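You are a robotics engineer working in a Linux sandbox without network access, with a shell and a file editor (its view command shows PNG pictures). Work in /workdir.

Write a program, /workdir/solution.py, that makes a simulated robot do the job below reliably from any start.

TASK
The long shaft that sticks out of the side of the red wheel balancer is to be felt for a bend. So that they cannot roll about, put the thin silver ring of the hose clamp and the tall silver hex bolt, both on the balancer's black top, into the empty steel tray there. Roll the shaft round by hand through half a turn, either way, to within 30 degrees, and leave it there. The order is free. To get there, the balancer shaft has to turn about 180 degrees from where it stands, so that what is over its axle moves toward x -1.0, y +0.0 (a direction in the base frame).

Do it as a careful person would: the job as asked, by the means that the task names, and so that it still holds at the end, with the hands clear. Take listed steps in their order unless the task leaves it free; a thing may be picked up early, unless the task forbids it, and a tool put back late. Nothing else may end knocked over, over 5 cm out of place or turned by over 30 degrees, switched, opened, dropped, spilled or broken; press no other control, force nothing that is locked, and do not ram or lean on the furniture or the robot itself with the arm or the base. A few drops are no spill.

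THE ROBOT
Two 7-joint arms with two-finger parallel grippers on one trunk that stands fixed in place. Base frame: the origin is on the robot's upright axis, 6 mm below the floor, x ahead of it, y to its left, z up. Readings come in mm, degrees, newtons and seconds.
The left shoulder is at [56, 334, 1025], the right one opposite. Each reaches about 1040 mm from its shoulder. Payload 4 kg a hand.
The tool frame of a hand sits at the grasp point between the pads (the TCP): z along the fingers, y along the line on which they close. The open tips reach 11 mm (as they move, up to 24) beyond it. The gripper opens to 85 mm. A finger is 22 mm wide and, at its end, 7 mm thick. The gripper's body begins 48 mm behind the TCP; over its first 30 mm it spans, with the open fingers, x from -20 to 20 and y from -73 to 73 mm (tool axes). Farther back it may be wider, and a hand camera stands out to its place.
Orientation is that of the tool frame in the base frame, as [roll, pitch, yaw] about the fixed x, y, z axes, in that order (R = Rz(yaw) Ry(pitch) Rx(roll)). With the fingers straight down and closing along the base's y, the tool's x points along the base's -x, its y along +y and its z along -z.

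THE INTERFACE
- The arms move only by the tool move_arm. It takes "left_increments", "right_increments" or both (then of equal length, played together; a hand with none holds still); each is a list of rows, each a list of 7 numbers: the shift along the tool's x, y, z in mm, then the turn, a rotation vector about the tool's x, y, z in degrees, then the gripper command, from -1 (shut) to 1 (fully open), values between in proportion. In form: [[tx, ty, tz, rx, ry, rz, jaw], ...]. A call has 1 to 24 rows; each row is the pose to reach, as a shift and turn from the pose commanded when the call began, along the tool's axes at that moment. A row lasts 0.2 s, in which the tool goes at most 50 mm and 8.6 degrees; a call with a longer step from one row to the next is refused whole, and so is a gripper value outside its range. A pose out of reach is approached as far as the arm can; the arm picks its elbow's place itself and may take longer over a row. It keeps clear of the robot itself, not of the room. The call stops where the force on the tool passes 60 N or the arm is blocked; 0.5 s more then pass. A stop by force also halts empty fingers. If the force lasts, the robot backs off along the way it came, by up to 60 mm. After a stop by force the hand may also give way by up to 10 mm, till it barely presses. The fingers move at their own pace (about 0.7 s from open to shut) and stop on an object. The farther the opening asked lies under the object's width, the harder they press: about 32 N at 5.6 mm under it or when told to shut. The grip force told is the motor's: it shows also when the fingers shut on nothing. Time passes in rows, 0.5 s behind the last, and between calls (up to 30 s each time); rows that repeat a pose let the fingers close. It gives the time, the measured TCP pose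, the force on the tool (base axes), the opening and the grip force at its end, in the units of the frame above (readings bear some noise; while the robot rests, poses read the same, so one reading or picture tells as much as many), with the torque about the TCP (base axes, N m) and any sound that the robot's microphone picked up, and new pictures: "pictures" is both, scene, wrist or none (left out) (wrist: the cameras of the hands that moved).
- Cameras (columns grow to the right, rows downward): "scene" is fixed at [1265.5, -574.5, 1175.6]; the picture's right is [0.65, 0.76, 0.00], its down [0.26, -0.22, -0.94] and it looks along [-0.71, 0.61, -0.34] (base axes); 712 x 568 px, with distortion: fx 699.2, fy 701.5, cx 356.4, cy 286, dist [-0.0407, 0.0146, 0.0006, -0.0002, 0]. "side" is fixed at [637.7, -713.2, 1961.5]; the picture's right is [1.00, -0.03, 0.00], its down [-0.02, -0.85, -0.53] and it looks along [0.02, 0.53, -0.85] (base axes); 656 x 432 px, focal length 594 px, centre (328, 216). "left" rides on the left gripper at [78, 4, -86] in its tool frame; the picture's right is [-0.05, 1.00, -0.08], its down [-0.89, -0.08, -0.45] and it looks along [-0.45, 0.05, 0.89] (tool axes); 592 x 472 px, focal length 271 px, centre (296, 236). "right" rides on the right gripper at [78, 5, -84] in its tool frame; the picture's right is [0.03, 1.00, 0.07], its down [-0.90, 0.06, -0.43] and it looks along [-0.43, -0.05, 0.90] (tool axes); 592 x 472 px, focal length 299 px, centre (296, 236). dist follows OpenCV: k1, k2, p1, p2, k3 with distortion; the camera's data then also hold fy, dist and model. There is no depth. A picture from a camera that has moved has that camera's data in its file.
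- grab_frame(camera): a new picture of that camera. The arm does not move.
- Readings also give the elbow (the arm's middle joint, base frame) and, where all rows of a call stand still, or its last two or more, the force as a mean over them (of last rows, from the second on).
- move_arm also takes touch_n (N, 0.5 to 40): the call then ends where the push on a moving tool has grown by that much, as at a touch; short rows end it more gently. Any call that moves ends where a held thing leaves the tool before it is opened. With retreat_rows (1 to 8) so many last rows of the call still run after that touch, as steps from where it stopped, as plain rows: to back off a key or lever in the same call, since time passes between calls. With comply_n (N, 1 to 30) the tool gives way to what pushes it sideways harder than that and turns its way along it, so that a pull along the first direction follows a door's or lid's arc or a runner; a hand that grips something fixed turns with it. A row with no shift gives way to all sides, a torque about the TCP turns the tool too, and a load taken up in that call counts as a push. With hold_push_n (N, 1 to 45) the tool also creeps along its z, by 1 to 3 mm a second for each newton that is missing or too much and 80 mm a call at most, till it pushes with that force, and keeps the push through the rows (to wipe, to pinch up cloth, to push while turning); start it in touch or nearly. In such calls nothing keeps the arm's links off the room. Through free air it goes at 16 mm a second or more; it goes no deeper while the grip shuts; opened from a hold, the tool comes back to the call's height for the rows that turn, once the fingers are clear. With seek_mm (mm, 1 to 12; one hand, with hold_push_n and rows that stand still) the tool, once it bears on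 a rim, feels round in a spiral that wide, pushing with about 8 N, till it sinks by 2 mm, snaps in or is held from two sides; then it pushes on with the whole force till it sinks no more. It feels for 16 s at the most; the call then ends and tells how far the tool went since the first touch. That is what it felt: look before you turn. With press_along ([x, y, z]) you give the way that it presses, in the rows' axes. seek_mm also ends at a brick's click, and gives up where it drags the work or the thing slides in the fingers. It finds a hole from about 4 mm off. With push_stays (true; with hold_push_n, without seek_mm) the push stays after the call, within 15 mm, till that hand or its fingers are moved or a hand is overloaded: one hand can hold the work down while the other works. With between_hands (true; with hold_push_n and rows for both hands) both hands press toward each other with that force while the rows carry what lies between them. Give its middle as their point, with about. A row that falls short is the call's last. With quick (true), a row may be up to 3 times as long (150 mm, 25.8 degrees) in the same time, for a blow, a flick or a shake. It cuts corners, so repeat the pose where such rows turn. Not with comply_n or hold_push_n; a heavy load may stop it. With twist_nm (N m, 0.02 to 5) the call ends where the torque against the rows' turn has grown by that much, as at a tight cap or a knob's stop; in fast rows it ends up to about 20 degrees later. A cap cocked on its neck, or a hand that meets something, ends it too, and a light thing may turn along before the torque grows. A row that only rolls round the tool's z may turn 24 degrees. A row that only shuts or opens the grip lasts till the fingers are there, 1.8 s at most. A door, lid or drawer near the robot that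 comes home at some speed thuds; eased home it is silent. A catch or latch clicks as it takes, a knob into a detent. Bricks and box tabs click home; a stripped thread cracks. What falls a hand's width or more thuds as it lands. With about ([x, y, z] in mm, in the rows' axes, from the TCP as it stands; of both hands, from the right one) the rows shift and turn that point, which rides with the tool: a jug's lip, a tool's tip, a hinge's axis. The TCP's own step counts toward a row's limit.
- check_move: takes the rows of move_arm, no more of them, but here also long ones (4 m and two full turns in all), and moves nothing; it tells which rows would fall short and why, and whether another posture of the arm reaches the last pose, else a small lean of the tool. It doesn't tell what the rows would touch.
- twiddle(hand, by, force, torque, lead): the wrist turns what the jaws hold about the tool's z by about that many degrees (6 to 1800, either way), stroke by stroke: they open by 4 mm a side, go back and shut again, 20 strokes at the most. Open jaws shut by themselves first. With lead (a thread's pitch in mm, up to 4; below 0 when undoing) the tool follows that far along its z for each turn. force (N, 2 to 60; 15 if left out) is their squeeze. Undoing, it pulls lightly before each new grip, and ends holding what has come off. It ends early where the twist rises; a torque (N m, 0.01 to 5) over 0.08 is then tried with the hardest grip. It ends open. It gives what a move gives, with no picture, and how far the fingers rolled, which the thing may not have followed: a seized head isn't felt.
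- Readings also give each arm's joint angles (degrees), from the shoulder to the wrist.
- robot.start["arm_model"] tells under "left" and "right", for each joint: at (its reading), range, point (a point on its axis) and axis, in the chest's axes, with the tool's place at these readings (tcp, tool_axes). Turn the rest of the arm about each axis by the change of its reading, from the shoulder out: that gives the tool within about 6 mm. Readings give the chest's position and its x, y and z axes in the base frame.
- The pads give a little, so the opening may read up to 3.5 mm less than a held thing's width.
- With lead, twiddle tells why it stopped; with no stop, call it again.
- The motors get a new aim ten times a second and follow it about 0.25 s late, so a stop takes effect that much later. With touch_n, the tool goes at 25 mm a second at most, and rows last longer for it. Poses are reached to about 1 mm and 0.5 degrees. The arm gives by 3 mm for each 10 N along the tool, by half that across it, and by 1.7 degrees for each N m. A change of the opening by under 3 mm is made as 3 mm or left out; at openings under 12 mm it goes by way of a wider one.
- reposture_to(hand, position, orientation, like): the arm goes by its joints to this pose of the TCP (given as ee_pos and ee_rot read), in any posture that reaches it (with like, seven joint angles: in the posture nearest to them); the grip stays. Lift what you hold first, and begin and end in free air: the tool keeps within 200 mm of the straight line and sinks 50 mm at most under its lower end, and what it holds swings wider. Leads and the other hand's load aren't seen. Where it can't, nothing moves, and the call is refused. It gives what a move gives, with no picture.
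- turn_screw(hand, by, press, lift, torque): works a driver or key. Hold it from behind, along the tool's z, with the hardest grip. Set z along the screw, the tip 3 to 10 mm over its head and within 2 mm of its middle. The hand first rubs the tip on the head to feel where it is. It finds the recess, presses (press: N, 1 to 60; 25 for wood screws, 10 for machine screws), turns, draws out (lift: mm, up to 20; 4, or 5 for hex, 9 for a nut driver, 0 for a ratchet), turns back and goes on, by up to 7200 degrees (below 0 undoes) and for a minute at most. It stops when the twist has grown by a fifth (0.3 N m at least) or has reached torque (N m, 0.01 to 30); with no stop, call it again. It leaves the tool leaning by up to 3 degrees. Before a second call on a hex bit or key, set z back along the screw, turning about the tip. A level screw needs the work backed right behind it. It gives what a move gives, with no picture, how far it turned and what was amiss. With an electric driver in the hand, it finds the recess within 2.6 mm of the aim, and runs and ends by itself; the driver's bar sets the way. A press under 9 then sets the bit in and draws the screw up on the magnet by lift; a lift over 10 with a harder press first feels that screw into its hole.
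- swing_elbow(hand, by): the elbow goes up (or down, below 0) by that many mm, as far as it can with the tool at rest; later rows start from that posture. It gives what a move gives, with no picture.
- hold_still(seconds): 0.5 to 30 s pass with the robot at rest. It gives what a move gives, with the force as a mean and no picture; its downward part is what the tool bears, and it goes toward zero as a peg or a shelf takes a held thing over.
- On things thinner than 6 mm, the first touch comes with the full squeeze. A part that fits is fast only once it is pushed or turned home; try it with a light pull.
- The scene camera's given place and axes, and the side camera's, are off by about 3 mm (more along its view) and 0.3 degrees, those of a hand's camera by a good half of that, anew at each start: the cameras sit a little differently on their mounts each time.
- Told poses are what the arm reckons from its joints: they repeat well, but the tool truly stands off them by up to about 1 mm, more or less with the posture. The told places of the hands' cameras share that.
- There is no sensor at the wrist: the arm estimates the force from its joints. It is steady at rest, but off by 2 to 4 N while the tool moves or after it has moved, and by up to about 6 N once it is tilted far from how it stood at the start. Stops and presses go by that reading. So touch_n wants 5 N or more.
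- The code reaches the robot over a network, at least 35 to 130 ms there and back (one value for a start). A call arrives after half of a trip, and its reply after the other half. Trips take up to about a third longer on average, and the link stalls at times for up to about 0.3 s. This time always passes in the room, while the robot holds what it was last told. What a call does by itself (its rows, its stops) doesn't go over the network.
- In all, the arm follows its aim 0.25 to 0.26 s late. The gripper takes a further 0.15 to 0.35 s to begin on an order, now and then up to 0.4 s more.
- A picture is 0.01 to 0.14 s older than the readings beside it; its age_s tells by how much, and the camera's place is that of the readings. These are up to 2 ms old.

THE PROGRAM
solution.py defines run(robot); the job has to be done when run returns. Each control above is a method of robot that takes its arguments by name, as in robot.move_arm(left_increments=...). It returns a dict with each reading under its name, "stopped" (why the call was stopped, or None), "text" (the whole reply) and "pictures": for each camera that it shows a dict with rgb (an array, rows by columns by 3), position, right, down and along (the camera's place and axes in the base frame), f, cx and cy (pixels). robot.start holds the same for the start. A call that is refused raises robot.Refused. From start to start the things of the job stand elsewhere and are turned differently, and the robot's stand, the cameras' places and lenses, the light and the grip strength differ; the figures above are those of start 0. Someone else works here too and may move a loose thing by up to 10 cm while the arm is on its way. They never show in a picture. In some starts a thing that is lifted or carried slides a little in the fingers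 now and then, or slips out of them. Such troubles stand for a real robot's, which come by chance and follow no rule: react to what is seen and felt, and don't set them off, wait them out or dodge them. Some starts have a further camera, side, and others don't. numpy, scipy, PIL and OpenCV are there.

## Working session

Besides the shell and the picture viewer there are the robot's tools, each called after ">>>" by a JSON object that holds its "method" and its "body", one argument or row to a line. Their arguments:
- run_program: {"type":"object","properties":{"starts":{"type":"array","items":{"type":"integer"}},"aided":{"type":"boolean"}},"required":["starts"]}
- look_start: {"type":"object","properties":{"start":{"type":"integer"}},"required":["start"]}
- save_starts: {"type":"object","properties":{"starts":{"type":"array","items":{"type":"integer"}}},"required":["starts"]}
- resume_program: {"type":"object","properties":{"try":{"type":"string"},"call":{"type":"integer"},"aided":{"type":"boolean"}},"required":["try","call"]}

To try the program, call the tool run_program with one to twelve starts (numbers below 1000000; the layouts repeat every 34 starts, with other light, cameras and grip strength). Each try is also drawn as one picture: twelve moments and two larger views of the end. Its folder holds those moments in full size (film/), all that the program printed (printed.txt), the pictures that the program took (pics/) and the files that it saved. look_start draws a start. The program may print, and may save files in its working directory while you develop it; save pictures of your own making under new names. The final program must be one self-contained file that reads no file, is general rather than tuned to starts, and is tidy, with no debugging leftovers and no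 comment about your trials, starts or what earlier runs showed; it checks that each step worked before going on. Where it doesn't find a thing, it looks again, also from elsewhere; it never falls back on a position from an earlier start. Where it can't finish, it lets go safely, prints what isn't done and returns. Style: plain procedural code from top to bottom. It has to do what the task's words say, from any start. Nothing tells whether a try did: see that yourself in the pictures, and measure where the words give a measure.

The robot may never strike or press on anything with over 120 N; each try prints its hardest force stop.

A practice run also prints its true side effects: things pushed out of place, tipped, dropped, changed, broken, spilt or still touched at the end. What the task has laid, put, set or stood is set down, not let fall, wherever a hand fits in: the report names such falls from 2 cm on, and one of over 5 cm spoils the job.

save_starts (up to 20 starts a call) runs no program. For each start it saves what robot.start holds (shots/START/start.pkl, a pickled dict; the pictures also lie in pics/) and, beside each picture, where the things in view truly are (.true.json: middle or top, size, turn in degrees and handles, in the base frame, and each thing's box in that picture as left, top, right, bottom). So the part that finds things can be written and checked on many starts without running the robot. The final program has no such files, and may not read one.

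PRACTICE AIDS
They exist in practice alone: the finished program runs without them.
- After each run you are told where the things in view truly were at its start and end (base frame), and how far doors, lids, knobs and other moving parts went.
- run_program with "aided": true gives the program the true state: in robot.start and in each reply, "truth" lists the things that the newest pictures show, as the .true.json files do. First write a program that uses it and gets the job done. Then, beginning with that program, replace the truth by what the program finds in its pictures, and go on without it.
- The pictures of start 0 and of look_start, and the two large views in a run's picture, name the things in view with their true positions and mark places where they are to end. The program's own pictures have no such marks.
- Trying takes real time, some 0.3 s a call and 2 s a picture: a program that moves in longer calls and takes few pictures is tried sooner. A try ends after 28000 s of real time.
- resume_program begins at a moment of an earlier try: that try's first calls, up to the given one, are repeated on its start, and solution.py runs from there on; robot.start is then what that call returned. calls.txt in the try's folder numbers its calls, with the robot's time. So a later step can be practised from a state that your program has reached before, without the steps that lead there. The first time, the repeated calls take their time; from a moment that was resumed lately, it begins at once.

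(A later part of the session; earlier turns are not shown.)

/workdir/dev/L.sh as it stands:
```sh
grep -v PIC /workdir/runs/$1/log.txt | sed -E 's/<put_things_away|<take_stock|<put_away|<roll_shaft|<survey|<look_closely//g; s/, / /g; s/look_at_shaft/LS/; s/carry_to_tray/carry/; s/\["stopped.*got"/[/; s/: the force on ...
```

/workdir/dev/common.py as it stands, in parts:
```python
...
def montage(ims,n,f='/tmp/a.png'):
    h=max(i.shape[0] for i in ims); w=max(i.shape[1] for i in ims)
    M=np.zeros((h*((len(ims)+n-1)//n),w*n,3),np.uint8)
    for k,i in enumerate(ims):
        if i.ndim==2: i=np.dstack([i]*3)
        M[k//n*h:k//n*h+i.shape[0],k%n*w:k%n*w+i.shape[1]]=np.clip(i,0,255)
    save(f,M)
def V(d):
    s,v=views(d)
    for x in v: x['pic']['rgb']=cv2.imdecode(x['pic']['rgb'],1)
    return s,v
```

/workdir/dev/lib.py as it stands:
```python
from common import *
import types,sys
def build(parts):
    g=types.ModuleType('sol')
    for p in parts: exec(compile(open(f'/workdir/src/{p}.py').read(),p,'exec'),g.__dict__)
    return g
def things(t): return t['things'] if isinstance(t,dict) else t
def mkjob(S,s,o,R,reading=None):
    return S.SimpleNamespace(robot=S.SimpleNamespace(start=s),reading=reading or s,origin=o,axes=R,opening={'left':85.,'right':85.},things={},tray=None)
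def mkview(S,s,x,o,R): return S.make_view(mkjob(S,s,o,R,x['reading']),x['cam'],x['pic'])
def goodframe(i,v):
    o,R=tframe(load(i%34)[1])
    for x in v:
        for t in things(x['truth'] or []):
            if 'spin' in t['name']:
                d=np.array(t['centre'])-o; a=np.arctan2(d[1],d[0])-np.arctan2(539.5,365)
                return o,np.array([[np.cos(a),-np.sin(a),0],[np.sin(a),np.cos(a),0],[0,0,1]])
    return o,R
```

>>> {"method": "run_program", "body": {
  "starts": [102,103,104,105,106,107,108,109,110,111,126,135],
  "aided": true
}}

```text
start 102: the program ran to its end; ended at 240 s after 114 calls; force stops 0; side effects: none; picture: runs/009_start102/film.png
truly, at the start (base frame, mm): hose clamp middle [871.0, 145.0, 774.0], turned 178.0 degrees; parts tray middle [647.0, 134.0, 785.0], turned 100.0 degrees; M12 x 50 hex bolt middle [901.0, 4.0, 796.0], turned 136.0 degrees; balancer shaft middle [662.0, -283.0, 681.0], turned to -0.0 degrees (shut 0.0, open 360.0); wheel weight middle [622.0, 288.0, 774.0], turned 3.0 degrees; wheel weight middle [623.0, 336.0, 774.0], turned -11.0 degrees; wheel weight middle [642.0, 381.0, 774.0], turned 6.0 degrees; wheel weight middle [629.0, 423.0, 774.0], turned 5.0 degrees
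truly, at the end (base frame, mm): hose clamp middle [655.0, 185.0, 778.0], turned -123.0 degrees; parts tray middle [647.0, 134.0, 785.0], turned 100.0 degrees; M12 x 50 hex bolt middle [674.0, 87.0, 800.0], turned 99.0 degrees; balancer shaft middle [662.0, -283.0, 680.0], turned to 176.1 degrees (shut 0.0, open 360.0); wheel weight middle [623.0, 336.0, 774.0], turned -11.0 degrees; wheel weight middle [622.0, 288.0, 774.0], turned 3.0 degrees; wheel weight middle [642.0, 381.0, 774.0], turned 6.0 degrees; wheel weight middle [629.0, 423.0, 774.0], turned 5.0 degrees
truly, parts that move: balancer shaft turns from 0 (shut) to 360 (open) degrees: -0 at the start, -0 to 176.1 on the way, 176.1 at the end; balancer spin button slides from 0 (shut) to 4 (open) mm: -0 at the start, -0 to -0 on the way, -0 at the end

start 103: the program ran to its end; ended at 231 s after 115 calls; force stops 0; side effects: none; picture: runs/009_start103/film.png
truly, at the start (base frame, mm): hose clamp middle [667.0, 342.0, 763.0], turned 134.0 degrees; parts tray middle [693.0, 145.0, 774.0], turned 179.0 degrees; M12 x 50 hex bolt middle [943.0, 133.0, 786.0], turned 58.0 degrees; balancer shaft middle [634.0, -308.0, 670.0], turned to -0.0 degrees (shut 0.0, open 360.0); pin punch middle [777.0, -23.0, 762.0], turned 30.0 degrees
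truly, at the end (base frame, mm): hose clamp middle [635.0, 149.0, 767.0], turned 128.0 degrees; parts tray middle [693.0, 145.0, 774.0], turned 179.0 degrees; M12 x 50 hex bolt middle [750.0, 143.0, 790.0], turned 94.0 degrees; balancer shaft middle [634.0, -308.0, 670.0], turned to 178.1 degrees (shut 0.0, open 360.0); wheel weight middle [580.0, 353.0, 763.0], turned -10.0 degrees; wheel weight middle [582.0, 298.0, 763.0], turned 0.0 degrees; wheel weight middle [592.0, 399.0, 763.0], turned -2.0 degrees; wheel weight middle [596.0, 443.0, 763.0], turned -5.0 degrees
truly, parts that move: balancer shaft turns from 0 (shut) to 360 (open) degrees: -0 at the start, -0 to 178.1 on the way, 178.1 at the end; balancer calibrate button slides from 0 (shut) to 4 (open) mm: -0 at the start, -0 to -0 on the way, -0 at the end; balancer spin button slides from 0 (shut) to 4 (open) mm: -0 at the start, -0 to -0 on the way, -0 at the end; balancer mode switch turns from 0 (shut) to 90 (open) degrees: 0 at the start, 0 to 0 on the way, 0 at the end; balancer power switch turns from 0 (shut) to 90 (open) degrees: 0 at the start, 0 to 0 on the way, 0 at the end

start 104: the program ran to its end; ended at 234 s after 115 calls; force stops 0; side effects: none; picture: runs/009_start104/film.png
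truly, at the start (base frame, mm): hose clamp middle [605.0, -413.0, 770.0], turned -177.0 degrees; parts tray middle [453.0, -535.0, 782.0], turned 38.0 degrees; M12 x 50 hex bolt middle [784.0, -616.0, 793.0], turned 172.0 degrees; balancer shaft middle [208.0, -834.0, 677.0], turned to -0.0 degrees (shut 0.0, open 360.0); pin punch middle [503.0, -698.0, 770.0], turned 13.0 degrees; wheel weight middle [623.0, -238.0, 770.0], turned -38.0 degrees; balancer spin button middle [837.0, -636.0, 1021.0], slid to -0.0 (shut 0.0, open 4.0); wheel weight middle [588.0, -292.0, 770.0], turned -37.0 degrees; wheel weight middle [554.0, -319.0, 770.0], turned -51.0 degrees; wheel weight middle [496.0, -343.0, 771.0], turned -31.0 degrees; wheel weight middle [702.0, -776.0, 770.0], turned -58.0 degrees; wheel weight middle [657.0, -844.0, 770.0], turned -30.0 degrees; balancer calibrate button middle [887.0, -574.0, 1021.0], slid to -0.0 (shut 0.0, open 4.0)
truly, at the end (base frame, mm): hose clamp middle [505.0, -515.0, 774.0], turned -173.0 degrees; parts tray middle [453.0, -535.0, 782.0], turned 38.0 degrees; M12 x 50 hex bolt middle [420.0, -585.0, 797.0], turned 163.0 degrees; balancer shaft middle [208.0, -834.0, 677.0], turned to 175.8 degrees (shut 0.0, open 360.0); wheel weight middle [496.0, -343.0, 771.0], turned -31.0 degrees; wheel weight middle [554.0, -319.0, 770.0], turned -51.0 degrees; wheel weight middle [588.0, -292.0, 770.0], turned -37.0 degrees; wheel weight middle [623.0, -238.0, 770.0], turned -38.0 degrees
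truly, parts that move: balancer shaft turns from 0 (shut) to 360 (open) degrees: -0 at the start, -0 to 175.8 on the way, 175.8 at the end; balancer spin button slides from 0 (shut) to 4 (open) mm: -0 at the start, -0 to -0 on the way, -0 at the end; balancer calibrate button slides from 0 (shut) to 4 (open) mm: -0 at the start, -0 to -0 on the way, -0 at the end; balancer mode switch turns from 0 (shut) to 90 (open) degrees: 0 at the start, 0 to 0 on the way, 0 at the end; balancer power switch turns from 0 (shut) to 90 (open) degrees: 0 at the start, 0 to 0 on the way, 0 at the end

start 105: the program ran to its end; ended at 259 s after 125 calls; force stops 0; side effects: parts tray was pushed out of place; picture: runs/009_start105/film.png
truly, at the start (base frame, mm): hose clamp middle [640.0, 286.0, 772.0], turned -78.0 degrees; parts tray middle [669.0, 51.0, 784.0], turned -166.0 degrees; M12 x 50 hex bolt middle [938.0, 20.0, 794.0], turned -108.0 degrees; balancer shaft middle [703.0, -390.0, 678.0], turned to -0.0 degrees (shut 0.0, open 360.0); wheel weight middle [573.0, 223.0, 772.0], turned 1.0 degrees; wheel weight middle [577.0, 263.0, 772.0], turned 10.0 degrees; wheel weight middle [576.0, 306.0, 772.0], turned 5.0 degrees; wheel weight middle [576.0, 166.0, 772.0], turned 11.0 degrees
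truly, at the end (base frame, mm): hose clamp middle [826.0, 21.0, 776.0], turned -129.0 degrees; parts tray middle [855.0, 25.0, 784.0], turned 180.0 degrees; M12 x 50 hex bolt middle [956.0, 14.0, 794.0], turned -133.0 degrees; balancer shaft middle [703.0, -390.0, 678.0], turned to 167.4 degrees (shut 0.0, open 360.0); wheel weight middle [576.0, 306.0, 772.0], turned 5.0 degrees; wheel weight middle [577.0, 263.0, 772.0], turned 10.0 degrees; wheel weight middle [573.0, 223.0, 772.0], turned 1.0 degrees; wheel weight middle [576.0, 166.0, 772.0], turned 11.0 degrees
truly, parts that move: balancer shaft turns from 0 (shut) to 360 (open) degrees: -0 at the start, -0 to 167.4 on the way, 167.4 at the end; balancer calibrate button slides from 0 (shut) to 4 (open) mm: -0 at the start, -0 to -0 on the way, -0 at the end; balancer mode switch turns from 0 (shut) to 90 (open) degrees: 0 at the start, 0 to 0 on the way, 0 at the end; balancer spin button slides from 0 (shut) to 4 (open) mm: -0 at the start, -0 to -0 on the way, -0 at the end; balancer power switch turns from 0 (shut) to 90 (open) degrees: -0 at the start, -0 to -0 on the way, -0 at the end
Looking again, since the tray is no longer where it was.

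start 106: the program ran to its end; ended at 232 s after 116 calls; force stops 0; side effects: none; picture: runs/009_start106/film.png
truly, at the start (base frame, mm): hose clamp middle [823.0, 225.0, 758.0], turned -57.0 degrees; parts tray middle [630.0, 175.0, 771.0], turned 110.0 degrees; M12 x 50 hex bolt middle [898.0, 203.0, 782.0], turned 171.0 degrees; balancer shaft middle [668.0, -252.0, 666.0], turned to -0.0 degrees (shut 0.0, open 360.0); wheel weight middle [526.0, 339.0, 759.0], turned 4.0 degrees; wheel weight middle [557.0, 391.0, 759.0], turned -2.0 degrees; wheel weight middle [550.0, 442.0, 759.0], turned 6.0 degrees; wheel weight middle [544.0, 483.0, 760.0], turned 2.0 degrees; pin punch middle [833.0, 70.0, 758.0], turned 13.0 degrees
truly, at the end (base frame, mm): hose clamp middle [671.0, 128.0, 762.0], turned -29.0 degrees; parts tray middle [630.0, 175.0, 771.0], turned 110.0 degrees; M12 x 50 hex bolt middle [629.0, 233.0, 786.0], turned 111.0 degrees; balancer shaft middle [668.0, -252.0, 666.0], turned to 171.6 degrees (shut 0.0, open 360.0); wheel weight middle [526.0, 339.0, 759.0], turned 4.0 degrees; wheel weight middle [557.0, 391.0, 759.0], turned -2.0 degrees; wheel weight middle [550.0, 442.0, 759.0], turned 6.0 degrees; wheel weight middle [544.0, 483.0, 760.0], turned 2.0 degrees
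truly, parts that move: balancer shaft turns from 0 (shut) to 360 (open) degrees: -0 at the start, -0 to 171.6 on the way, 171.6 at the end; balancer calibrate button slides from 0 (shut) to 4 (open) mm: -0 at the start, -0 to -0 on the way, -0 at the end; balancer spin button slides from 0 (shut) to 4 (open) mm: -0 at the start, -0 to -0 on the way, -0 at the end; balancer mode switch turns from 0 (shut) to 90 (open) degrees: 0 at the start, 0 to 0 on the way, 0 at the end; balancer power switch turns from 0 (shut) to 90 (open) degrees: 0 at the start, 0 to 0 on the way, 0 at the end

start 107: the program ran to its end; ended at 235 s after 116 calls; force stops 0; side effects: none; picture: runs/009_start107/film.png
truly, at the start (base frame, mm): hose clamp middle [862.0, 114.0, 763.0], turned -9.0 degrees; parts tray middle [646.0, 66.0, 774.0], turned 90.0 degrees; M12 x 50 hex bolt middle [961.0, 115.0, 786.0], turned -21.0 degrees; balancer shaft middle [664.0, -298.0, 670.0], turned to -0.0 degrees (shut 0.0, open 360.0); wheel weight middle [616.0, 271.0, 764.0], turned 0.0 degrees; wheel weight middle [636.0, 324.0, 763.0], turned -13.0 degrees; wheel weight middle [646.0, 370.0, 763.0], turned -1.0 degrees; wheel weight middle [647.0, 417.0, 764.0], turned -4.0 degrees
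truly, at the end (base frame, mm): hose clamp middle [671.0, 125.0, 767.0], turned 27.0 degrees; parts tray middle [646.0, 66.0, 774.0], turned 90.0 degrees; M12 x 50 hex bolt middle [667.0, 9.0, 790.0], turned -70.0 degrees; balancer shaft middle [664.0, -298.0, 670.0], turned to 167.2 degrees (shut 0.0, open 360.0); wheel weight middle [616.0, 271.0, 764.0], turned 0.0 degrees; wheel weight middle [636.0, 324.0, 763.0], turned -13.0 degrees; wheel weight middle [646.0, 370.0, 763.0], turned -1.0 degrees; wheel weight middle [647.0, 417.0, 764.0], turned -4.0 degrees
truly, parts that move: balancer shaft turns from 0 (shut) to 360 (open) degrees: -0 at the start, -0 to 167.2 on the way, 167.2 at the end; balancer calibrate button slides from 0 (shut) to 4 (open) mm: -0 at the start, -0 to -0 on the way, -0 at the end; balancer spin button slides from 0 (shut) to 4 (open) mm: -0 at the start, -0 to -0 on the way, -0 at the end; balancer mode switch turns from 0 (shut) to 90 (open) degrees: 0 at the start, 0 to 0 on the way, 0 at the end; balancer power switch turns from 0 (shut) to 90 (open) degrees: -0 at the start, -0 to -0 on the way, -0 at the end

start 108: the program ran to its end; ended at 630 s after 337 calls; force stops 0; side effects: none; picture: runs/009_start108/film.png
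truly, at the start (base frame, mm): hose clamp middle [716.0, 327.0, 760.0], turned -138.0 degrees; parts tray middle [672.0, 138.0, 771.0], turned 76.0 degrees; M12 x 50 hex bolt middle [869.0, 179.0, 783.0], turned 29.0 degrees; balancer shaft middle [672.0, -276.0, 667.0], turned to -0.0 degrees (shut 0.0, open 360.0); wheel weight middle [603.0, 312.0, 761.0], turned 3.0 degrees; wheel weight middle [620.0, 359.0, 761.0], turned -16.0 degrees; wheel weight middle [641.0, 408.0, 761.0], turned 2.0 degrees; wheel weight middle [649.0, 456.0, 761.0], turned -1.0 degrees; pin punch middle [806.0, -37.0, 759.0], turned -17.0 degrees
truly, at the end (base frame, mm): hose clamp middle [756.0, 400.0, 760.0], turned -157.0 degrees; parts tray middle [672.0, 138.0, 771.0], turned 76.0 degrees; M12 x 50 hex bolt middle [703.0, 185.0, 787.0], turned -11.0 degrees; balancer shaft middle [672.0, -276.0, 667.0], turned to 175.9 degrees (shut 0.0, open 360.0); wheel weight middle [603.0, 312.0, 761.0], turned 3.0 degrees; wheel weight middle [620.0, 359.0, 761.0], turned -16.0 degrees; wheel weight middle [641.0, 408.0, 761.0], turned 2.0 degrees; wheel weight middle [649.0, 456.0, 761.0], turned -1.0 degrees
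truly, parts that move: balancer shaft turns from 0 (shut) to 360 (open) degrees: -0 at the start, -0.1 to 175.9 on the way, 175.9 at the end; balancer calibrate button slides from 0 (shut) to 4 (open) mm: -0 at the start, -0 to -0 on the way, -0 at the end; balancer spin button slides from 0 (shut) to 4 (open) mm: -0 at the start, -0 to -0 on the way, -0 at the end; balancer mode switch turns from 0 (shut) to 90 (open) degrees: 0 at the start, 0 to 0 on the way, 0 at the end; balancer power switch turns from 0 (shut) to 90 (open) degrees: 0 at the start, 0 to 0 on the way, 0 at the end
Looking again, since the hose clamp is not in the fingers.
Looking again, since the left hand finds no clear way.
Looking again, since the left hand finds no clear way.
Looking again, since the hose clamp is not in the fingers.
Looking again, since there is no room for the hose clamp in the tray.
Looking again, since the left hand finds no clear way.
Looking again, since there is no room for the hose clamp in the tray.
Looking again, since the hose clamp is not in the fingers.
['hose clamp']

start 109: the program ran to its end; ended at 258 s after 125 calls; force stops 0; side effects: none; picture: runs/009_start109/film.png
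truly, at the start (base frame, mm): hose clamp middle [690.0, 655.0, 763.0], turned -179.0 degrees; parts tray middle [649.0, 329.0, 776.0], turned 98.0 degrees; M12 x 50 hex bolt middle [841.0, 390.0, 786.0], turned -142.0 degrees; balancer shaft middle [679.0, -92.0, 670.0], turned to -0.0 degrees (shut 0.0, open 360.0); wheel weight middle [577.0, 538.0, 764.0], turned -8.0 degrees; wheel weight middle [572.0, 488.0, 764.0], turned 7.0 degrees; wheel weight middle [561.0, 588.0, 764.0], turned 4.0 degrees; wheel weight middle [568.0, 633.0, 764.0], turned 3.0 degrees
truly, at the end (base frame, mm): hose clamp middle [638.0, 384.0, 768.0], turned -152.0 degrees; parts tray middle [649.0, 329.0, 776.0], turned 98.0 degrees; M12 x 50 hex bolt middle [678.0, 276.0, 790.0], turned 173.0 degrees; balancer shaft middle [679.0, -92.0, 670.0], turned to 177.0 degrees (shut 0.0, open 360.0); blue fender cloth middle [320.0, -631.0, 1211.0], its own corners [[342.0, -821.0, 1073.0], [331.0, -519.0, 1027.0], [302.0, -478.0, 957.0], [309.0, -789.0, 959.0]], 8% lying open; wheel weight middle [572.0, 488.0, 764.0], turned 7.0 degrees; wheel weight middle [577.0, 538.0, 764.0], turned -8.0 degrees; wheel weight middle [561.0, 588.0, 764.0], turned 4.0 degrees
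truly, parts that move: balancer shaft turns from 0 (shut) to 360 (open) degrees: -0 at the start, -0 to 177 on the way, 177 at the end; balancer calibrate button slides from 0 (shut) to 4 (open) mm: -0 at the start, -0 to -0 on the way, -0 at the end; balancer spin button slides from 0 (shut) to 4 (open) mm: -0 at the start, -0 to -0 on the way, -0 at the end; balancer mode switch turns from 0 (shut) to 90 (open) degrees: -0 at the start, -0 to -0 on the way, -0 at the end; balancer power switch turns from 0 (shut) to 90 (open) degrees: 0 at the start, 0 to 0 on the way, 0 at the end

start 110: the program ran to its end; ended at 241 s after 118 calls; force stops 0; side effects: none; picture: runs/009_start110/film.png
truly, at the start (base frame, mm): hose clamp middle [737.0, 390.0, 765.0], turned -62.0 degrees; parts tray middle [660.0, 69.0, 776.0], turned 74.0 degrees; M12 x 50 hex bolt middle [902.0, 97.0, 788.0], turned -48.0 degrees; balancer shaft middle [703.0, -329.0, 672.0], turned to -0.0 degrees (shut 0.0, open 360.0)
truly, at the end (base frame, mm): hose clamp middle [649.0, 89.0, 769.0], turned -79.0 degrees; parts tray middle [660.0, 69.0, 776.0], turned 74.0 degrees; M12 x 50 hex bolt middle [665.0, 18.0, 792.0], turned -99.0 degrees; balancer shaft middle [703.0, -329.0, 672.0], turned to 176.9 degrees (shut 0.0, open 360.0); wheel weight middle [643.0, 387.0, 766.0], turned 0.0 degrees; wheel weight middle [627.0, 232.0, 766.0], turned 1.0 degrees; wheel weight middle [646.0, 277.0, 765.0], turned -13.0 degrees; wheel weight middle [658.0, 335.0, 766.0], turned 10.0 degrees
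truly, parts that move: balancer shaft turns from 0 (shut) to 360 (open) degrees: -0 at the start, -0 to 176.9 on the way, 176.9 at the end; balancer calibrate button slides from 0 (shut) to 4 (open) mm: -0 at the start, -0 to -0 on the way, -0 at the end; balancer spin button slides from 0 (shut) to 4 (open) mm: -0 at the start, -0 to -0 on the way, -0 at the end; balancer mode switch turns from 0 (shut) to 90 (open) degrees: -0 at the start, -0 to -0 on the way, -0 at the end; balancer power switch turns from 0 (shut) to 90 (open) degrees: 0 at the start, 0 to 0 on the way, 0 at the end

start 111: the program ran to its end; ended at 263 s after 118 calls; force stops 0; side effects: none; picture: runs/009_start111/film.png
truly, at the start (base frame, mm): hose clamp middle [772.0, 238.0, 769.0], turned -105.0 degrees; parts tray middle [699.0, 65.0, 781.0], turned 93.0 degrees; M12 x 50 hex bolt middle [920.0, 88.0, 792.0], turned 18.0 degrees; balancer shaft middle [663.0, -393.0, 676.0], turned to -0.0 degrees (shut 0.0, open 360.0); wheel weight middle [638.0, 234.0, 769.0], turned -4.0 degrees; wheel weight middle [663.0, 278.0, 769.0], turned -17.0 degrees; wheel weight middle [676.0, 329.0, 770.0], turned 1.0 degrees; wheel weight middle [697.0, 377.0, 770.0], turned -9.0 degrees
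truly, at the end (base frame, mm): hose clamp middle [719.0, 4.0, 773.0], turned -105.0 degrees; parts tray middle [699.0, 65.0, 781.0], turned 93.0 degrees; M12 x 50 hex bolt middle [696.0, 117.0, 796.0], turned -77.0 degrees; balancer shaft middle [663.0, -393.0, 676.0], turned to 166.2 degrees (shut 0.0, open 360.0); wheel weight middle [638.0, 234.0, 769.0], turned -4.0 degrees; wheel weight middle [663.0, 278.0, 769.0], turned -17.0 degrees; wheel weight middle [676.0, 329.0, 770.0], turned 1.0 degrees; wheel weight middle [697.0, 377.0, 770.0], turned -9.0 degrees
truly, parts that move: balancer shaft turns from 0 (shut) to 360 (open) degrees: -0 at the start, -0 to 166.2 on the way, 166.2 at the end; balancer calibrate button slides from 0 (shut) to 4 (open) mm: -0 at the start, -0 to -0 on the way, -0 at the end; balancer spin button slides from 0 (shut) to 4 (open) mm: -0 at the start, -0 to -0 on the way, -0 at the end; balancer mode switch turns from 0 (shut) to 90 (open) degrees: -0 at the start, -0 to -0 on the way, -0 at the end; balancer power switch turns from 0 (shut) to 90 (open) degrees: -0 at the start, -0 to -0 on the way, -0 at the end

start 126: the program ran to its end; ended at 236 s after 116 calls; force stops 0; side effects: none; picture: runs/009_start126/film.png
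truly, at the start (base frame, mm): hose clamp middle [757.0, 289.0, 771.0], turned -1.0 degrees; parts tray middle [609.0, 300.0, 782.0], turned 87.0 degrees; M12 x 50 hex bolt middle [927.0, 265.0, 794.0], turned -35.0 degrees; balancer shaft middle [559.0, -153.0, 679.0], turned to -0.0 degrees (shut 0.0, open 360.0); wheel weight middle [536.0, 479.0, 772.0], turned -1.0 degrees; wheel weight middle [566.0, 531.0, 773.0], turned -17.0 degrees; wheel weight middle [555.0, 583.0, 772.0], turned -3.0 degrees; pin punch middle [734.0, 130.0, 771.0], turned 5.0 degrees; wheel weight middle [579.0, 621.0, 772.0], turned -7.0 degrees
truly, at the end (base frame, mm): hose clamp middle [629.0, 246.0, 775.0], turned -46.0 degrees; parts tray middle [609.0, 300.0, 782.0], turned 87.0 degrees; M12 x 50 hex bolt middle [632.0, 348.0, 798.0], turned -60.0 degrees; balancer shaft middle [559.0, -153.0, 679.0], turned to 166.0 degrees (shut 0.0, open 360.0); wheel weight middle [536.0, 479.0, 772.0], turned -1.0 degrees; wheel weight middle [566.0, 531.0, 773.0], turned -17.0 degrees
truly, parts that move: balancer shaft turns from 0 (shut) to 360 (open) degrees: -0 at the start, -0 to 166 on the way, 166 at the end; balancer calibrate button slides from 0 (shut) to 4 (open) mm: -0 at the start, -0 to -0 on the way, -0 at the end; balancer spin button slides from 0 (shut) to 4 (open) mm: -0 at the start, -0 to -0 on the way, -0 at the end

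start 135: the program ran to its end; ended at 287 s after 142 calls; force stops 0; side effects: none; picture: runs/009_start135/film.png
truly, at the start (base frame, mm): hose clamp middle [423.0, 785.0, 767.0], turned -7.0 degrees; parts tray middle [311.0, 541.0, 779.0], turned 151.0 degrees; M12 x 50 hex bolt middle [393.0, 879.0, 790.0], turned 38.0 degrees; balancer shaft middle [613.0, 320.0, 674.0], turned to -0.0 degrees (shut 0.0, open 360.0); pin punch middle [448.0, 656.0, 766.0], turned 137.0 degrees; balancer spin button middle [443.0, 957.0, 1018.0], slid to -0.0 (shut 0.0, open 4.0); wheel weight middle [152.0, 649.0, 767.0], turned 52.0 degrees
truly, at the end (base frame, mm): hose clamp middle [275.0, 586.0, 771.0], turned 107.0 degrees; parts tray middle [311.0, 541.0, 779.0], turned 151.0 degrees; M12 x 50 hex bolt middle [365.0, 532.0, 794.0], turned -107.0 degrees; balancer shaft middle [613.0, 320.0, 674.0], turned to 176.3 degrees (shut 0.0, open 360.0); pin punch middle [448.0, 656.0, 766.0], turned 137.0 degrees
truly, parts that move: balancer shaft turns from 0 (shut) to 360 (open) degrees: -0 at the start, -0 to 176.3 on the way, 176.3 at the end; balancer spin button slides from 0 (shut) to 4 (open) mm: -0 at the start, -0 to -0 on the way, -0 at the end; balancer calibrate button slides from 0 (shut) to 4 (open) mm: -0 at the start, -0 to -0 on the way, -0 at the end; balancer mode switch turns from 0 (shut) to 90 (open) degrees: 0 at the start, 0 to 0 on the way, 0 at the end; balancer power switch turns from 0 (shut) to 90 (open) degrees: -0 at the start, -0 to -0 on the way, -0 at the end
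Looking again, since the hose clamp is no longer where it was.
```

```bash
cd /workdir; bash dev/L.sh 009_start105 | grep -E "pick_up|carry|put_back" | cut -c1-170 | head -24; grep -E "PIC" runs/009_start105/log.txt | grep -E "carry|pick" | cut -c1-210; echo;  grep -E "heading" runs/009_start108/log.txt | sed -E 's/.*heading/h/' | cut -c1-90; bash dev/L.sh 009_start108 | grep -E "pick_up|carry|put_back|slide" | cut -c1-190 | head -32; grep -E "PIC" runs/009_start108/log.txt | grep -E "carry|pick" | cut -c1-100
```

```text
26 44.7 l set_opening<pick_up [552.9 234.0 888.6] F [-1.6 -1.1 0.0] w 65.2 0.1 q [-5 31 -23 100 18 42 -15] elbY 775  
27 46.6 l move<travel<pick_up [638.8 285.2 846.5] F [-1.8 -0.6 1.9] w 65.2 0.1 q [-4 45 -16 79 16 53 -27] elbY 769  
29 49.1 l lower_to_touch<pick_up [639.1 285.6 803.2] F [-0.7 0.4 1.1] w 65.2 0.2 q [-3 49 -15 81 17 48 -28] elbY 765  
30 53.2 l lower_to_touch<pick_up [638.8 284.9 783.4] F [-2.5 -1.0 0.9] w 65.5 0.0 q [-3 50 -14 82 17 45 -28] elbY 762 stopped in row 18 (left hand): the force on the tool
31 54.6 l move<pick_up [639.2 286.0 791.4] F [-1.5 -0.3 -0.2] w 65.2 0.1 q [-3 50 -14 81 17 46 -28] elbY 763  
32 55.6 l move<pick_up [637.9 285.8 789.2] F [-1.2 -0.2 0.6] w 65.2 0.0 q [-3 50 -14 82 17 46 -28] elbY 763  
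33 57.4 l set_opening<pick_up [638.0 285.8 789.6] F [-1.3 -0.1 1.2] w 50.1 23.1 q [-3 50 -14 82 17 46 -28] elbY 763  
34 59.7 l move<carry [639.3 285.0 840.8] F [0.5 -1.5 -0.9] w 49.6 23.4 q [-3 46 -15 79 15 52 -26] elbY 766  
35 63.8 l move<travel<carry [640.6 41.6 839.8] F [-1.2 -0.5 0.3] w 49.6 22.2 q [16 55 -23 61 22 63 -13] elbY 648  
37 66.1 l lower_to_touch<carry [641.2 41.7 810.8] F [-1.5 -0.3 0.4] w 49.6 22.6 q [17 57 -22 62 22 59 -13] elbY 645  
38 70.0 l lower_to_touch<carry [641.5 41.3 794.4] F [-0.7 -0.8 0.4] w 49.6 22.4 q [17 58 -22 63 22 57 -14] elbY 642 stopped in row 17 (left hand): the force on the tool c
56 95.3 l set_opening<pick_up [811.6 3.0 870.2] F [-1.3 -1.7 1.3] w 40.0 0.0 q [45 61 28 61 13 27 -54] elbY 493  
57 97.2 l move<travel<pick_up [892.3 36.3 854.8] F [-1.3 -2.7 0.8] w 40.0 0.1 q [15 65 -11 51 22 20 -14] elbY 641  
59 101.9 l pick_up [932.7 22.2 811.6] F [-2.2 -1.1 0.9] w 40.0 0.1 q [16 76 -14 32 21 28 -9] elbY 626  
60 103.7 l set_opening<pick_up [932.7 22.3 811.6] F [-2.0 -1.2 0.9] w 12.0 19.2 q [16 76 -14 32 21 28 -9] elbY 626  
61 106.0 l move<carry [933.0 21.6 863.9] F [-2.8 -1.2 -0.2] w 11.5 19.3 q [16 73 -15 30 20 33 -7] elbY 629  
62 109.7 l move<travel<carry [714.2 61.9 863.2] F [-1.1 -2.9 0.8] w 10.4 17.3 q [57 55 37 82 20 24 -74] elbY 472  
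64 113.5 l move<travel<put_back [933.5 22.0 863.9] F [-3.0 -1.7 1.3] w 10.4 17.4 q [15 73 -17 31 22 32 -8] elbY 633  
65 118.9 l lower_to_touch<put_back [932.6 21.7 817.0] F [-2.4 -1.6 2.2] w 10.4 16.8 q [16 76 -15 33 22 27 -9] elbY 630  
66 121.4 l lower_to_touch<put_back [932.9 22.4 802.6] F [-1.7 -1.2 2.6] w 10.4 17.2 q [16 77 -15 33 22 26 -10] elbY 629 stopped in row 10 (left hand): the force on the to
28 PIC left look<pick_up<put_away<put_things_away [('clamp', [640.0, 286.0, 772.0], 0), (' tray', [669.0, 51.0, 784.0], 0), (' bolt', [938.0, 20.0, 794.0], 0), ('shaft', [703.0, -390.0, 678.0], -0.0)]
36 PIC left look<carry_to_tray<put_away<put_things_away [('clamp', [642.0, 41.0, 821.0], 1), (' tray', [669.0, 51.0, 784.0], 0), (' bolt', [938.0, 20.0, 794.0], 0), ('shaft', [703.0, -390.0, 678.0], -0.0)]
58 PIC left look<pick_up<put_away<put_things_away [('clamp', [643.0, 41.0, 776.0], 0), (' tray', [669.0, 51.0, 784.0], 0), (' bolt', [938.0, 20.0, 794.0], 0), ('shaft', [703.0, -390.0, 678.0], -0.0)]
63 PIC left look<carry_to_tray<put_away<put_things_away [('clamp', [615.0, 40.0, 776.0], 0), (' tray', [641.0, 50.0, 784.0], 0), (' bolt', [736.0, 69.0, 828.0], 52), ('shaft', [703.0, -390.0, 678.0], -0.0)]

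h': np.float64(18.17761808703011), 'tilt': 5, 'width': 37.0, 'opening': 53, 'way_out': arr
h': np.float64(-7.378162092906623), 'tilt': 30, 'width': 12.0, 'opening': 40, 'way_out': a
h': np.float64(-9.529419370137877), 'tilt': 15, 'width': 37.0, 'opening': 62, 'way_out': a
h': np.float64(15.470580629862123), 'tilt': 15, 'width': 37.0, 'opening': 53, 'way_out': a
h': np.float64(-14.43719809707477), 'tilt': 15, 'width': 37.0, 'opening': 63, 'way_out': a
h': np.float64(19.881863370605664), 'tilt': 65, 'width': 37.0, 'opening': 53, 'way_out': a
h': np.float64(-10.137207434445305), 'tilt': 15, 'width': 37.0, 'opening': 62, 'way_out': 
h': np.float64(19.853572757871234), 'tilt': 65, 'width': 37.0, 'opening': 53, 'way_out': a
h': np.float64(-10.069595628982508), 'tilt': 15, 'width': 37.0, 'opening': 62, 'way_out': 
26 42.5 l set_opening<pick_up [647.7 265.5 870.5] F [0.4 2.1 -0.2] w 53.1 0.1 q [-2 38 -13 89 13 38 -10] elbY 588  
27 44.5 l move<travel<pick_up [717.5 329.8 838.1] F [-0.9 0.2 0.0] w 53.1 0.0 q [-2 55 -7 59 8 62 -19] elbY 598  
29 47.1 l lower_to_touch<pick_up [717.6 330.1 793.5] F [0.0 0.3 0.9] w 53.1 0.1 q [-2 58 -6 61 8 57 -20] elbY 598  
30 51.0 l lower_to_touch<pick_up [717.6 330.1 775.4] F [0.1 0.6 0.8] w 53.1 0.0 q [-2 59 -6 61 8 55 -20] elbY 598 stopped in row 17 (left hand): the force on the tool changed by as much as w
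31 52.2 l move<pick_up [718.1 328.5 781.7] F [0.6 1.0 -2.0] w 53.1 0.1 q [-2 59 -6 61 8 56 -20] elbY 597  
32 53.2 l move<pick_up [717.0 329.2 778.4] F [0.4 0.2 0.0] w 53.1 0.1 q [-2 59 -6 61 8 56 -20] elbY 598  
33 54.8 l set_opening<pick_up [717.3 329.3 778.8] F [0.1 0.3 -0.3] w 27.1 0.0 q [-2 59 -6 61 8 56 -20] elbY 598  
57 93.6 l set_opening<pick_up [796.8 124.8 866.8] F [-0.1 1.5 -0.9] w 39.9 0.1 q [10 58 -15 52 16 50 -8] elbY 526  
58 95.8 l move<travel<pick_up [836.5 184.4 851.5] F [0.8 0.3 0.4] w 39.9 0.0 q [5 58 -13 59 17 35 -10] elbY 553  
60 101.3 l pick_up [864.7 179.8 798.7] F [0.0 -0.1 -0.2] w 39.9 0.0 q [6 66 -12 51 17 35 -9] elbY 546  
61 103.1 l set_opening<pick_up [864.6 180.9 799.1] F [0.1 -0.4 -0.3] w 11.6 30.7 q [6 66 -12 51 17 35 -9] elbY 547  
62 105.2 l move<carry [865.5 179.8 846.8] F [-0.1 0.6 -1.6] w 11.6 30.7 q [6 62 -13 48 16 40 -8] elbY 548  
63 108.2 l move<travel<carry [700.4 189.5 844.4] F [0.8 0.4 -0.8] w 11.6 30.9 q [-21 55 -44 82 21 32 36] elbY 708  
65 110.4 l lower_to_touch<carry [700.7 189.4 819.4] F [-1.1 0.1 -0.4] w 11.6 30.8 q [-21 57 -42 83 22 30 36] elbY 709  
66 114.2 l lower_to_touch<carry [700.4 189.5 802.9] F [-1.0 -0.6 2.0] w 11.6 30.2 q [-20 59 -42 83 22 28 36] elbY 709 stopped in row 16 (left hand): the force on the tool changed by as much 
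82 135.6 l set_opening<pick_up [690.0 345.4 871.2] F [-0.2 1.8 0.5] w 62.7 0.1 q [-9 43 -14 81 14 42 -9] elbY 627  
83 137.2 l move<travel<pick_up [747.1 414.2 838.4] F [-0.6 -0.7 0.3] w 62.7 0.1 q [-18 55 -20 63 15 51 14] elbY 692  
85 139.8 l lower_to_touch<pick_up [747.9 412.7 794.5] F [-0.8 0.7 0.5] w 62.7 0.1 q [-18 58 -19 64 15 46 13] elbY 694  
86 144.2 l lower_to_touch<pick_up [748.1 413.5 774.7] F [-0.2 0.9 1.8] w 62.7 0.2 q [-18 60 -19 65 15 43 13] elbY 697 stopped in row 19 (left hand): the force on the tool changed by as much 
87 145.6 l move<pick_up [747.8 413.7 782.5] F [0.7 1.5 -0.1] w 62.7 0.0 q [-18 59 -19 65 15 44 13] elbY 695  
88 146.6 l move<pick_up [747.9 413.6 780.6] F [-0.2 1.4 1.0] w 62.7 0.0 q [-18 60 -19 64 15 45 14] elbY 697  
89 148.3 l set_opening<pick_up [747.9 413.7 780.5] F [-0.4 1.3 1.1] w 45.9 36.5 q [-18 60 -19 64 15 45 14] elbY 697  
90 150.4 l move<carry [747.6 414.5 827.7] F [0.5 0.2 -1.6] w 45.9 37.1 q [-18 56 -20 64 14 49 14] elbY 693  
91 156.2 l lower_to_touch<put_back [748.2 414.7 780.6] F [-1.1 0.5 2.5] w 45.9 36.8 q [-18 59 -19 65 15 44 14] elbY 695  
92 157.7 l lower_to_touch<put_back [748.1 414.7 780.5] F [-0.8 1.1 -0.1] w 45.9 37.0 q [-18 59 -19 65 15 44 14] elbY 695 stopped in row 4 (left hand): the force on the tool changed by as muc
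117 198.4 l set_opening<pick_up [689.3 344.6 871.2] F [-0.3 1.9 -1.1] w 53.1 0.1 q [-8 42 -11 81 11 42 -8] elbY 619  
118 200.2 l move<travel<pick_up [749.9 416.6 838.5] F [-1.2 0.0 -1.1] w 53.1 0.1 q [-11 53 -9 64 11 48 -12] elbY 645  
120 202.8 l lower_to_touch<pick_up [750.0 416.5 794.0] F [0.3 0.1 1.9] w 53.1 0.1 q [-10 56 -8 66 12 43 -12] elbY 647  
121 206.6 l lower_to_touch<pick_up [749.9 416.5 776.8] F [0.2 1.4 1.9] w 53.1 0.3 q [-10 58 -8 67 12 41 -12] elbY 647 stopped in row 16 (left hand): the force on the tool changed by as much 
122 207.8 l move<pick_up [749.3 417.2 782.8] F [-0.1 0.7 0.1] w 53.1 0.1 q [-10 57 -8 66 11 43 -13] elbY 647  
123 208.8 l move<pick_up [748.8 416.1 780.9] F [-0.6 0.3 0.1] w 53.1 0.0 q [-10 57 -7 67 12 42 -13] elbY 645  
124 210.4 l set_opening<pick_up [748.8 416.1 780.0] F [-0.2 0.5 1.0] w 37.3 30.7 q [-10 57 -8 67 12 41 -12] elbY 647  
28 PIC left look<pick_up<put_away<put_things_away [('clamp', [716.0, 327.0, 760.0], 0), (' tray', [6
59 PIC left look<pick_up<put_away<put_things_away [('clamp', [750.0, 415.0, 760.0], 0), (' tray', [6
64 PIC left look<carry_to_tray<put_away<put_things_away [('clamp', [750.0, 415.0, 760.0], 0), (' tra
84 PIC left look<pick_up<put_away<put_things_away [('clamp', [750.0, 415.0, 760.0], 0), (' tray', [6
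119 PIC left look<pick_up<put_away<put_things_away [('clamp', [750.0, 415.0, 760.0], 0), (' tray', [
154 PIC left look<pick_up<put_away<put_things_away [('clamp', [749.0, 416.0, 760.0], 0), (' tray', [
185 PIC left look<pick_up<put_away<put_things_away [('clamp', [751.0, 408.0, 760.0], 0), (' tray', [
220 PIC left look<pick_up<put_away<put_things_away [('clamp', [752.0, 408.0, 760.0], 0), (' tray', [
255 PIC left look<pick_up<put_away<put_things_away [('clamp', [753.0, 408.0, 760.0], 0), (' tray', [
290 PIC left look<pick_up<put_away<put_things_away [('clamp', [753.0, 409.0, 760.0], 0), (' tray', [
```

```bash
cd /workdir && bash dev/L.sh 009_start108 | grep -E "^(15[4-9]|16[0-2]|29[0-9]) " | cut -c1-120; cd dev; python3 - <<'E'
from lib import *
ims=[]
for r,ns in (('009_start105',(58,63)),('009_start108',(154,290)),('008_start84',(28,)),('008_start75',(127,))):
    s,v=V(r)
    for x in v:
        if x['n'] in ns: ims.append(cv2.resize(x['pic']['rgb'][130:400,150:450],None,fx=1.5,fy=1.5))
montage([np.clip((i/255.)**.6*255,0,255) for i in ims],3)
E
```

```text
155 263.8 l lower_to_touch<pick_up [747.3 414.6 794.2] F [-0.5 0.3 1.7] w 63.4 0.1 q [-19 59 -21 64 15 47 19] elbY 702  
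156 268.0 l lower_to_touch<pick_up [747.3 415.3 774.5] F [-0.9 0.4 0.8] w 63.4 0.1 q [-20 61 -22 64 17 45 18] elbY 708 s
157 269.4 l move<pick_up [745.8 415.0 782.0] F [0.3 0.2 -2.0] w 63.4 0.1 q [-20 60 -22 64 16 45 18] elbY 707  
158 270.6 l move<pick_up [747.2 415.4 780.3] F [-0.1 -0.3 -0.1] w 63.4 0.1 q [-20 60 -22 65 17 44 19] elbY 708  
159 272.3 l set_opening<pick_up [750.7 416.7 791.7] F [-0.9 0.4 1.4] w 27.7 0.8 q [-20 59 -22 64 16 45 19] elbY 709 stop
160 274.1 l move<rise<withdraw [750.5 416.3 847.5] F [0.2 -0.9 -0.6] w 27.1 0.1 q [-20 55 -23 62 15 52 19] elbY 702  
161 276.5 l move<rise<withdraw [750.4 416.5 955.1] F [-0.2 -0.5 -1.1] w 84.8 0.1 q [-20 50 -24 52 13 66 21] elbY 689  
162 279.3 l park<park<withdraw [445.2 333.5 1075.4] F [0.3 0.6 0.0] w 84.8 0.0 q [-17 4 -17 98 1 68 0] elbY 572  
291 510.9 l lower_to_touch<pick_up [750.8 407.7 794.8] F [0.1 0.7 1.4] w 62.0 0.0 q [-17 58 -18 64 13 46 15] elbY 688  
292 515.1 l lower_to_touch<pick_up [750.8 407.4 775.2] F [-0.5 0.2 2.2] w 62.0 0.5 q [-17 60 -18 65 13 44 14] elbY 690 s
293 516.5 l move<pick_up [751.3 407.9 782.5] F [-0.8 0.2 -0.6] w 62.0 0.1 q [-17 59 -18 64 13 44 15] elbY 690  
294 517.5 l move<pick_up [750.8 408.8 780.4] F [-0.5 0.6 0.1] w 62.0 0.0 q [-17 59 -18 64 13 44 15] elbY 691  
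295 519.8 l set_opening<pick_up [754.5 411.6 791.1] F [0.7 0.2 0.4] w 27.7 0.0 q [-17 59 -18 64 13 45 15] elbY 691 stopp
296 521.4 l move<rise<withdraw [754.4 411.0 848.5] F [0.2 0.9 -1.9] w 27.7 0.1 q [-17 55 -18 61 12 52 16] elbY 685  
297 523.6 l move<rise<withdraw [754.8 410.6 954.1] F [-0.3 0.2 -0.7] w 85.1 0.0 q [-17 49 -19 52 10 66 17] elbY 673  
298 526.5 l park<park<withdraw [444.6 332.2 1075.3] F [0.3 0.2 0.1] w 85.1 0.0 q [-19 4 -20 98 1 68 -1] elbY 574  
299 530.1 r move<travel<look_at<LS [580.5 -380.2 768.9] F [-0.3 1.8 1.2] w 85.1 0.1 q [1 46 10 130 10 -36 -13] elbY -80 
```

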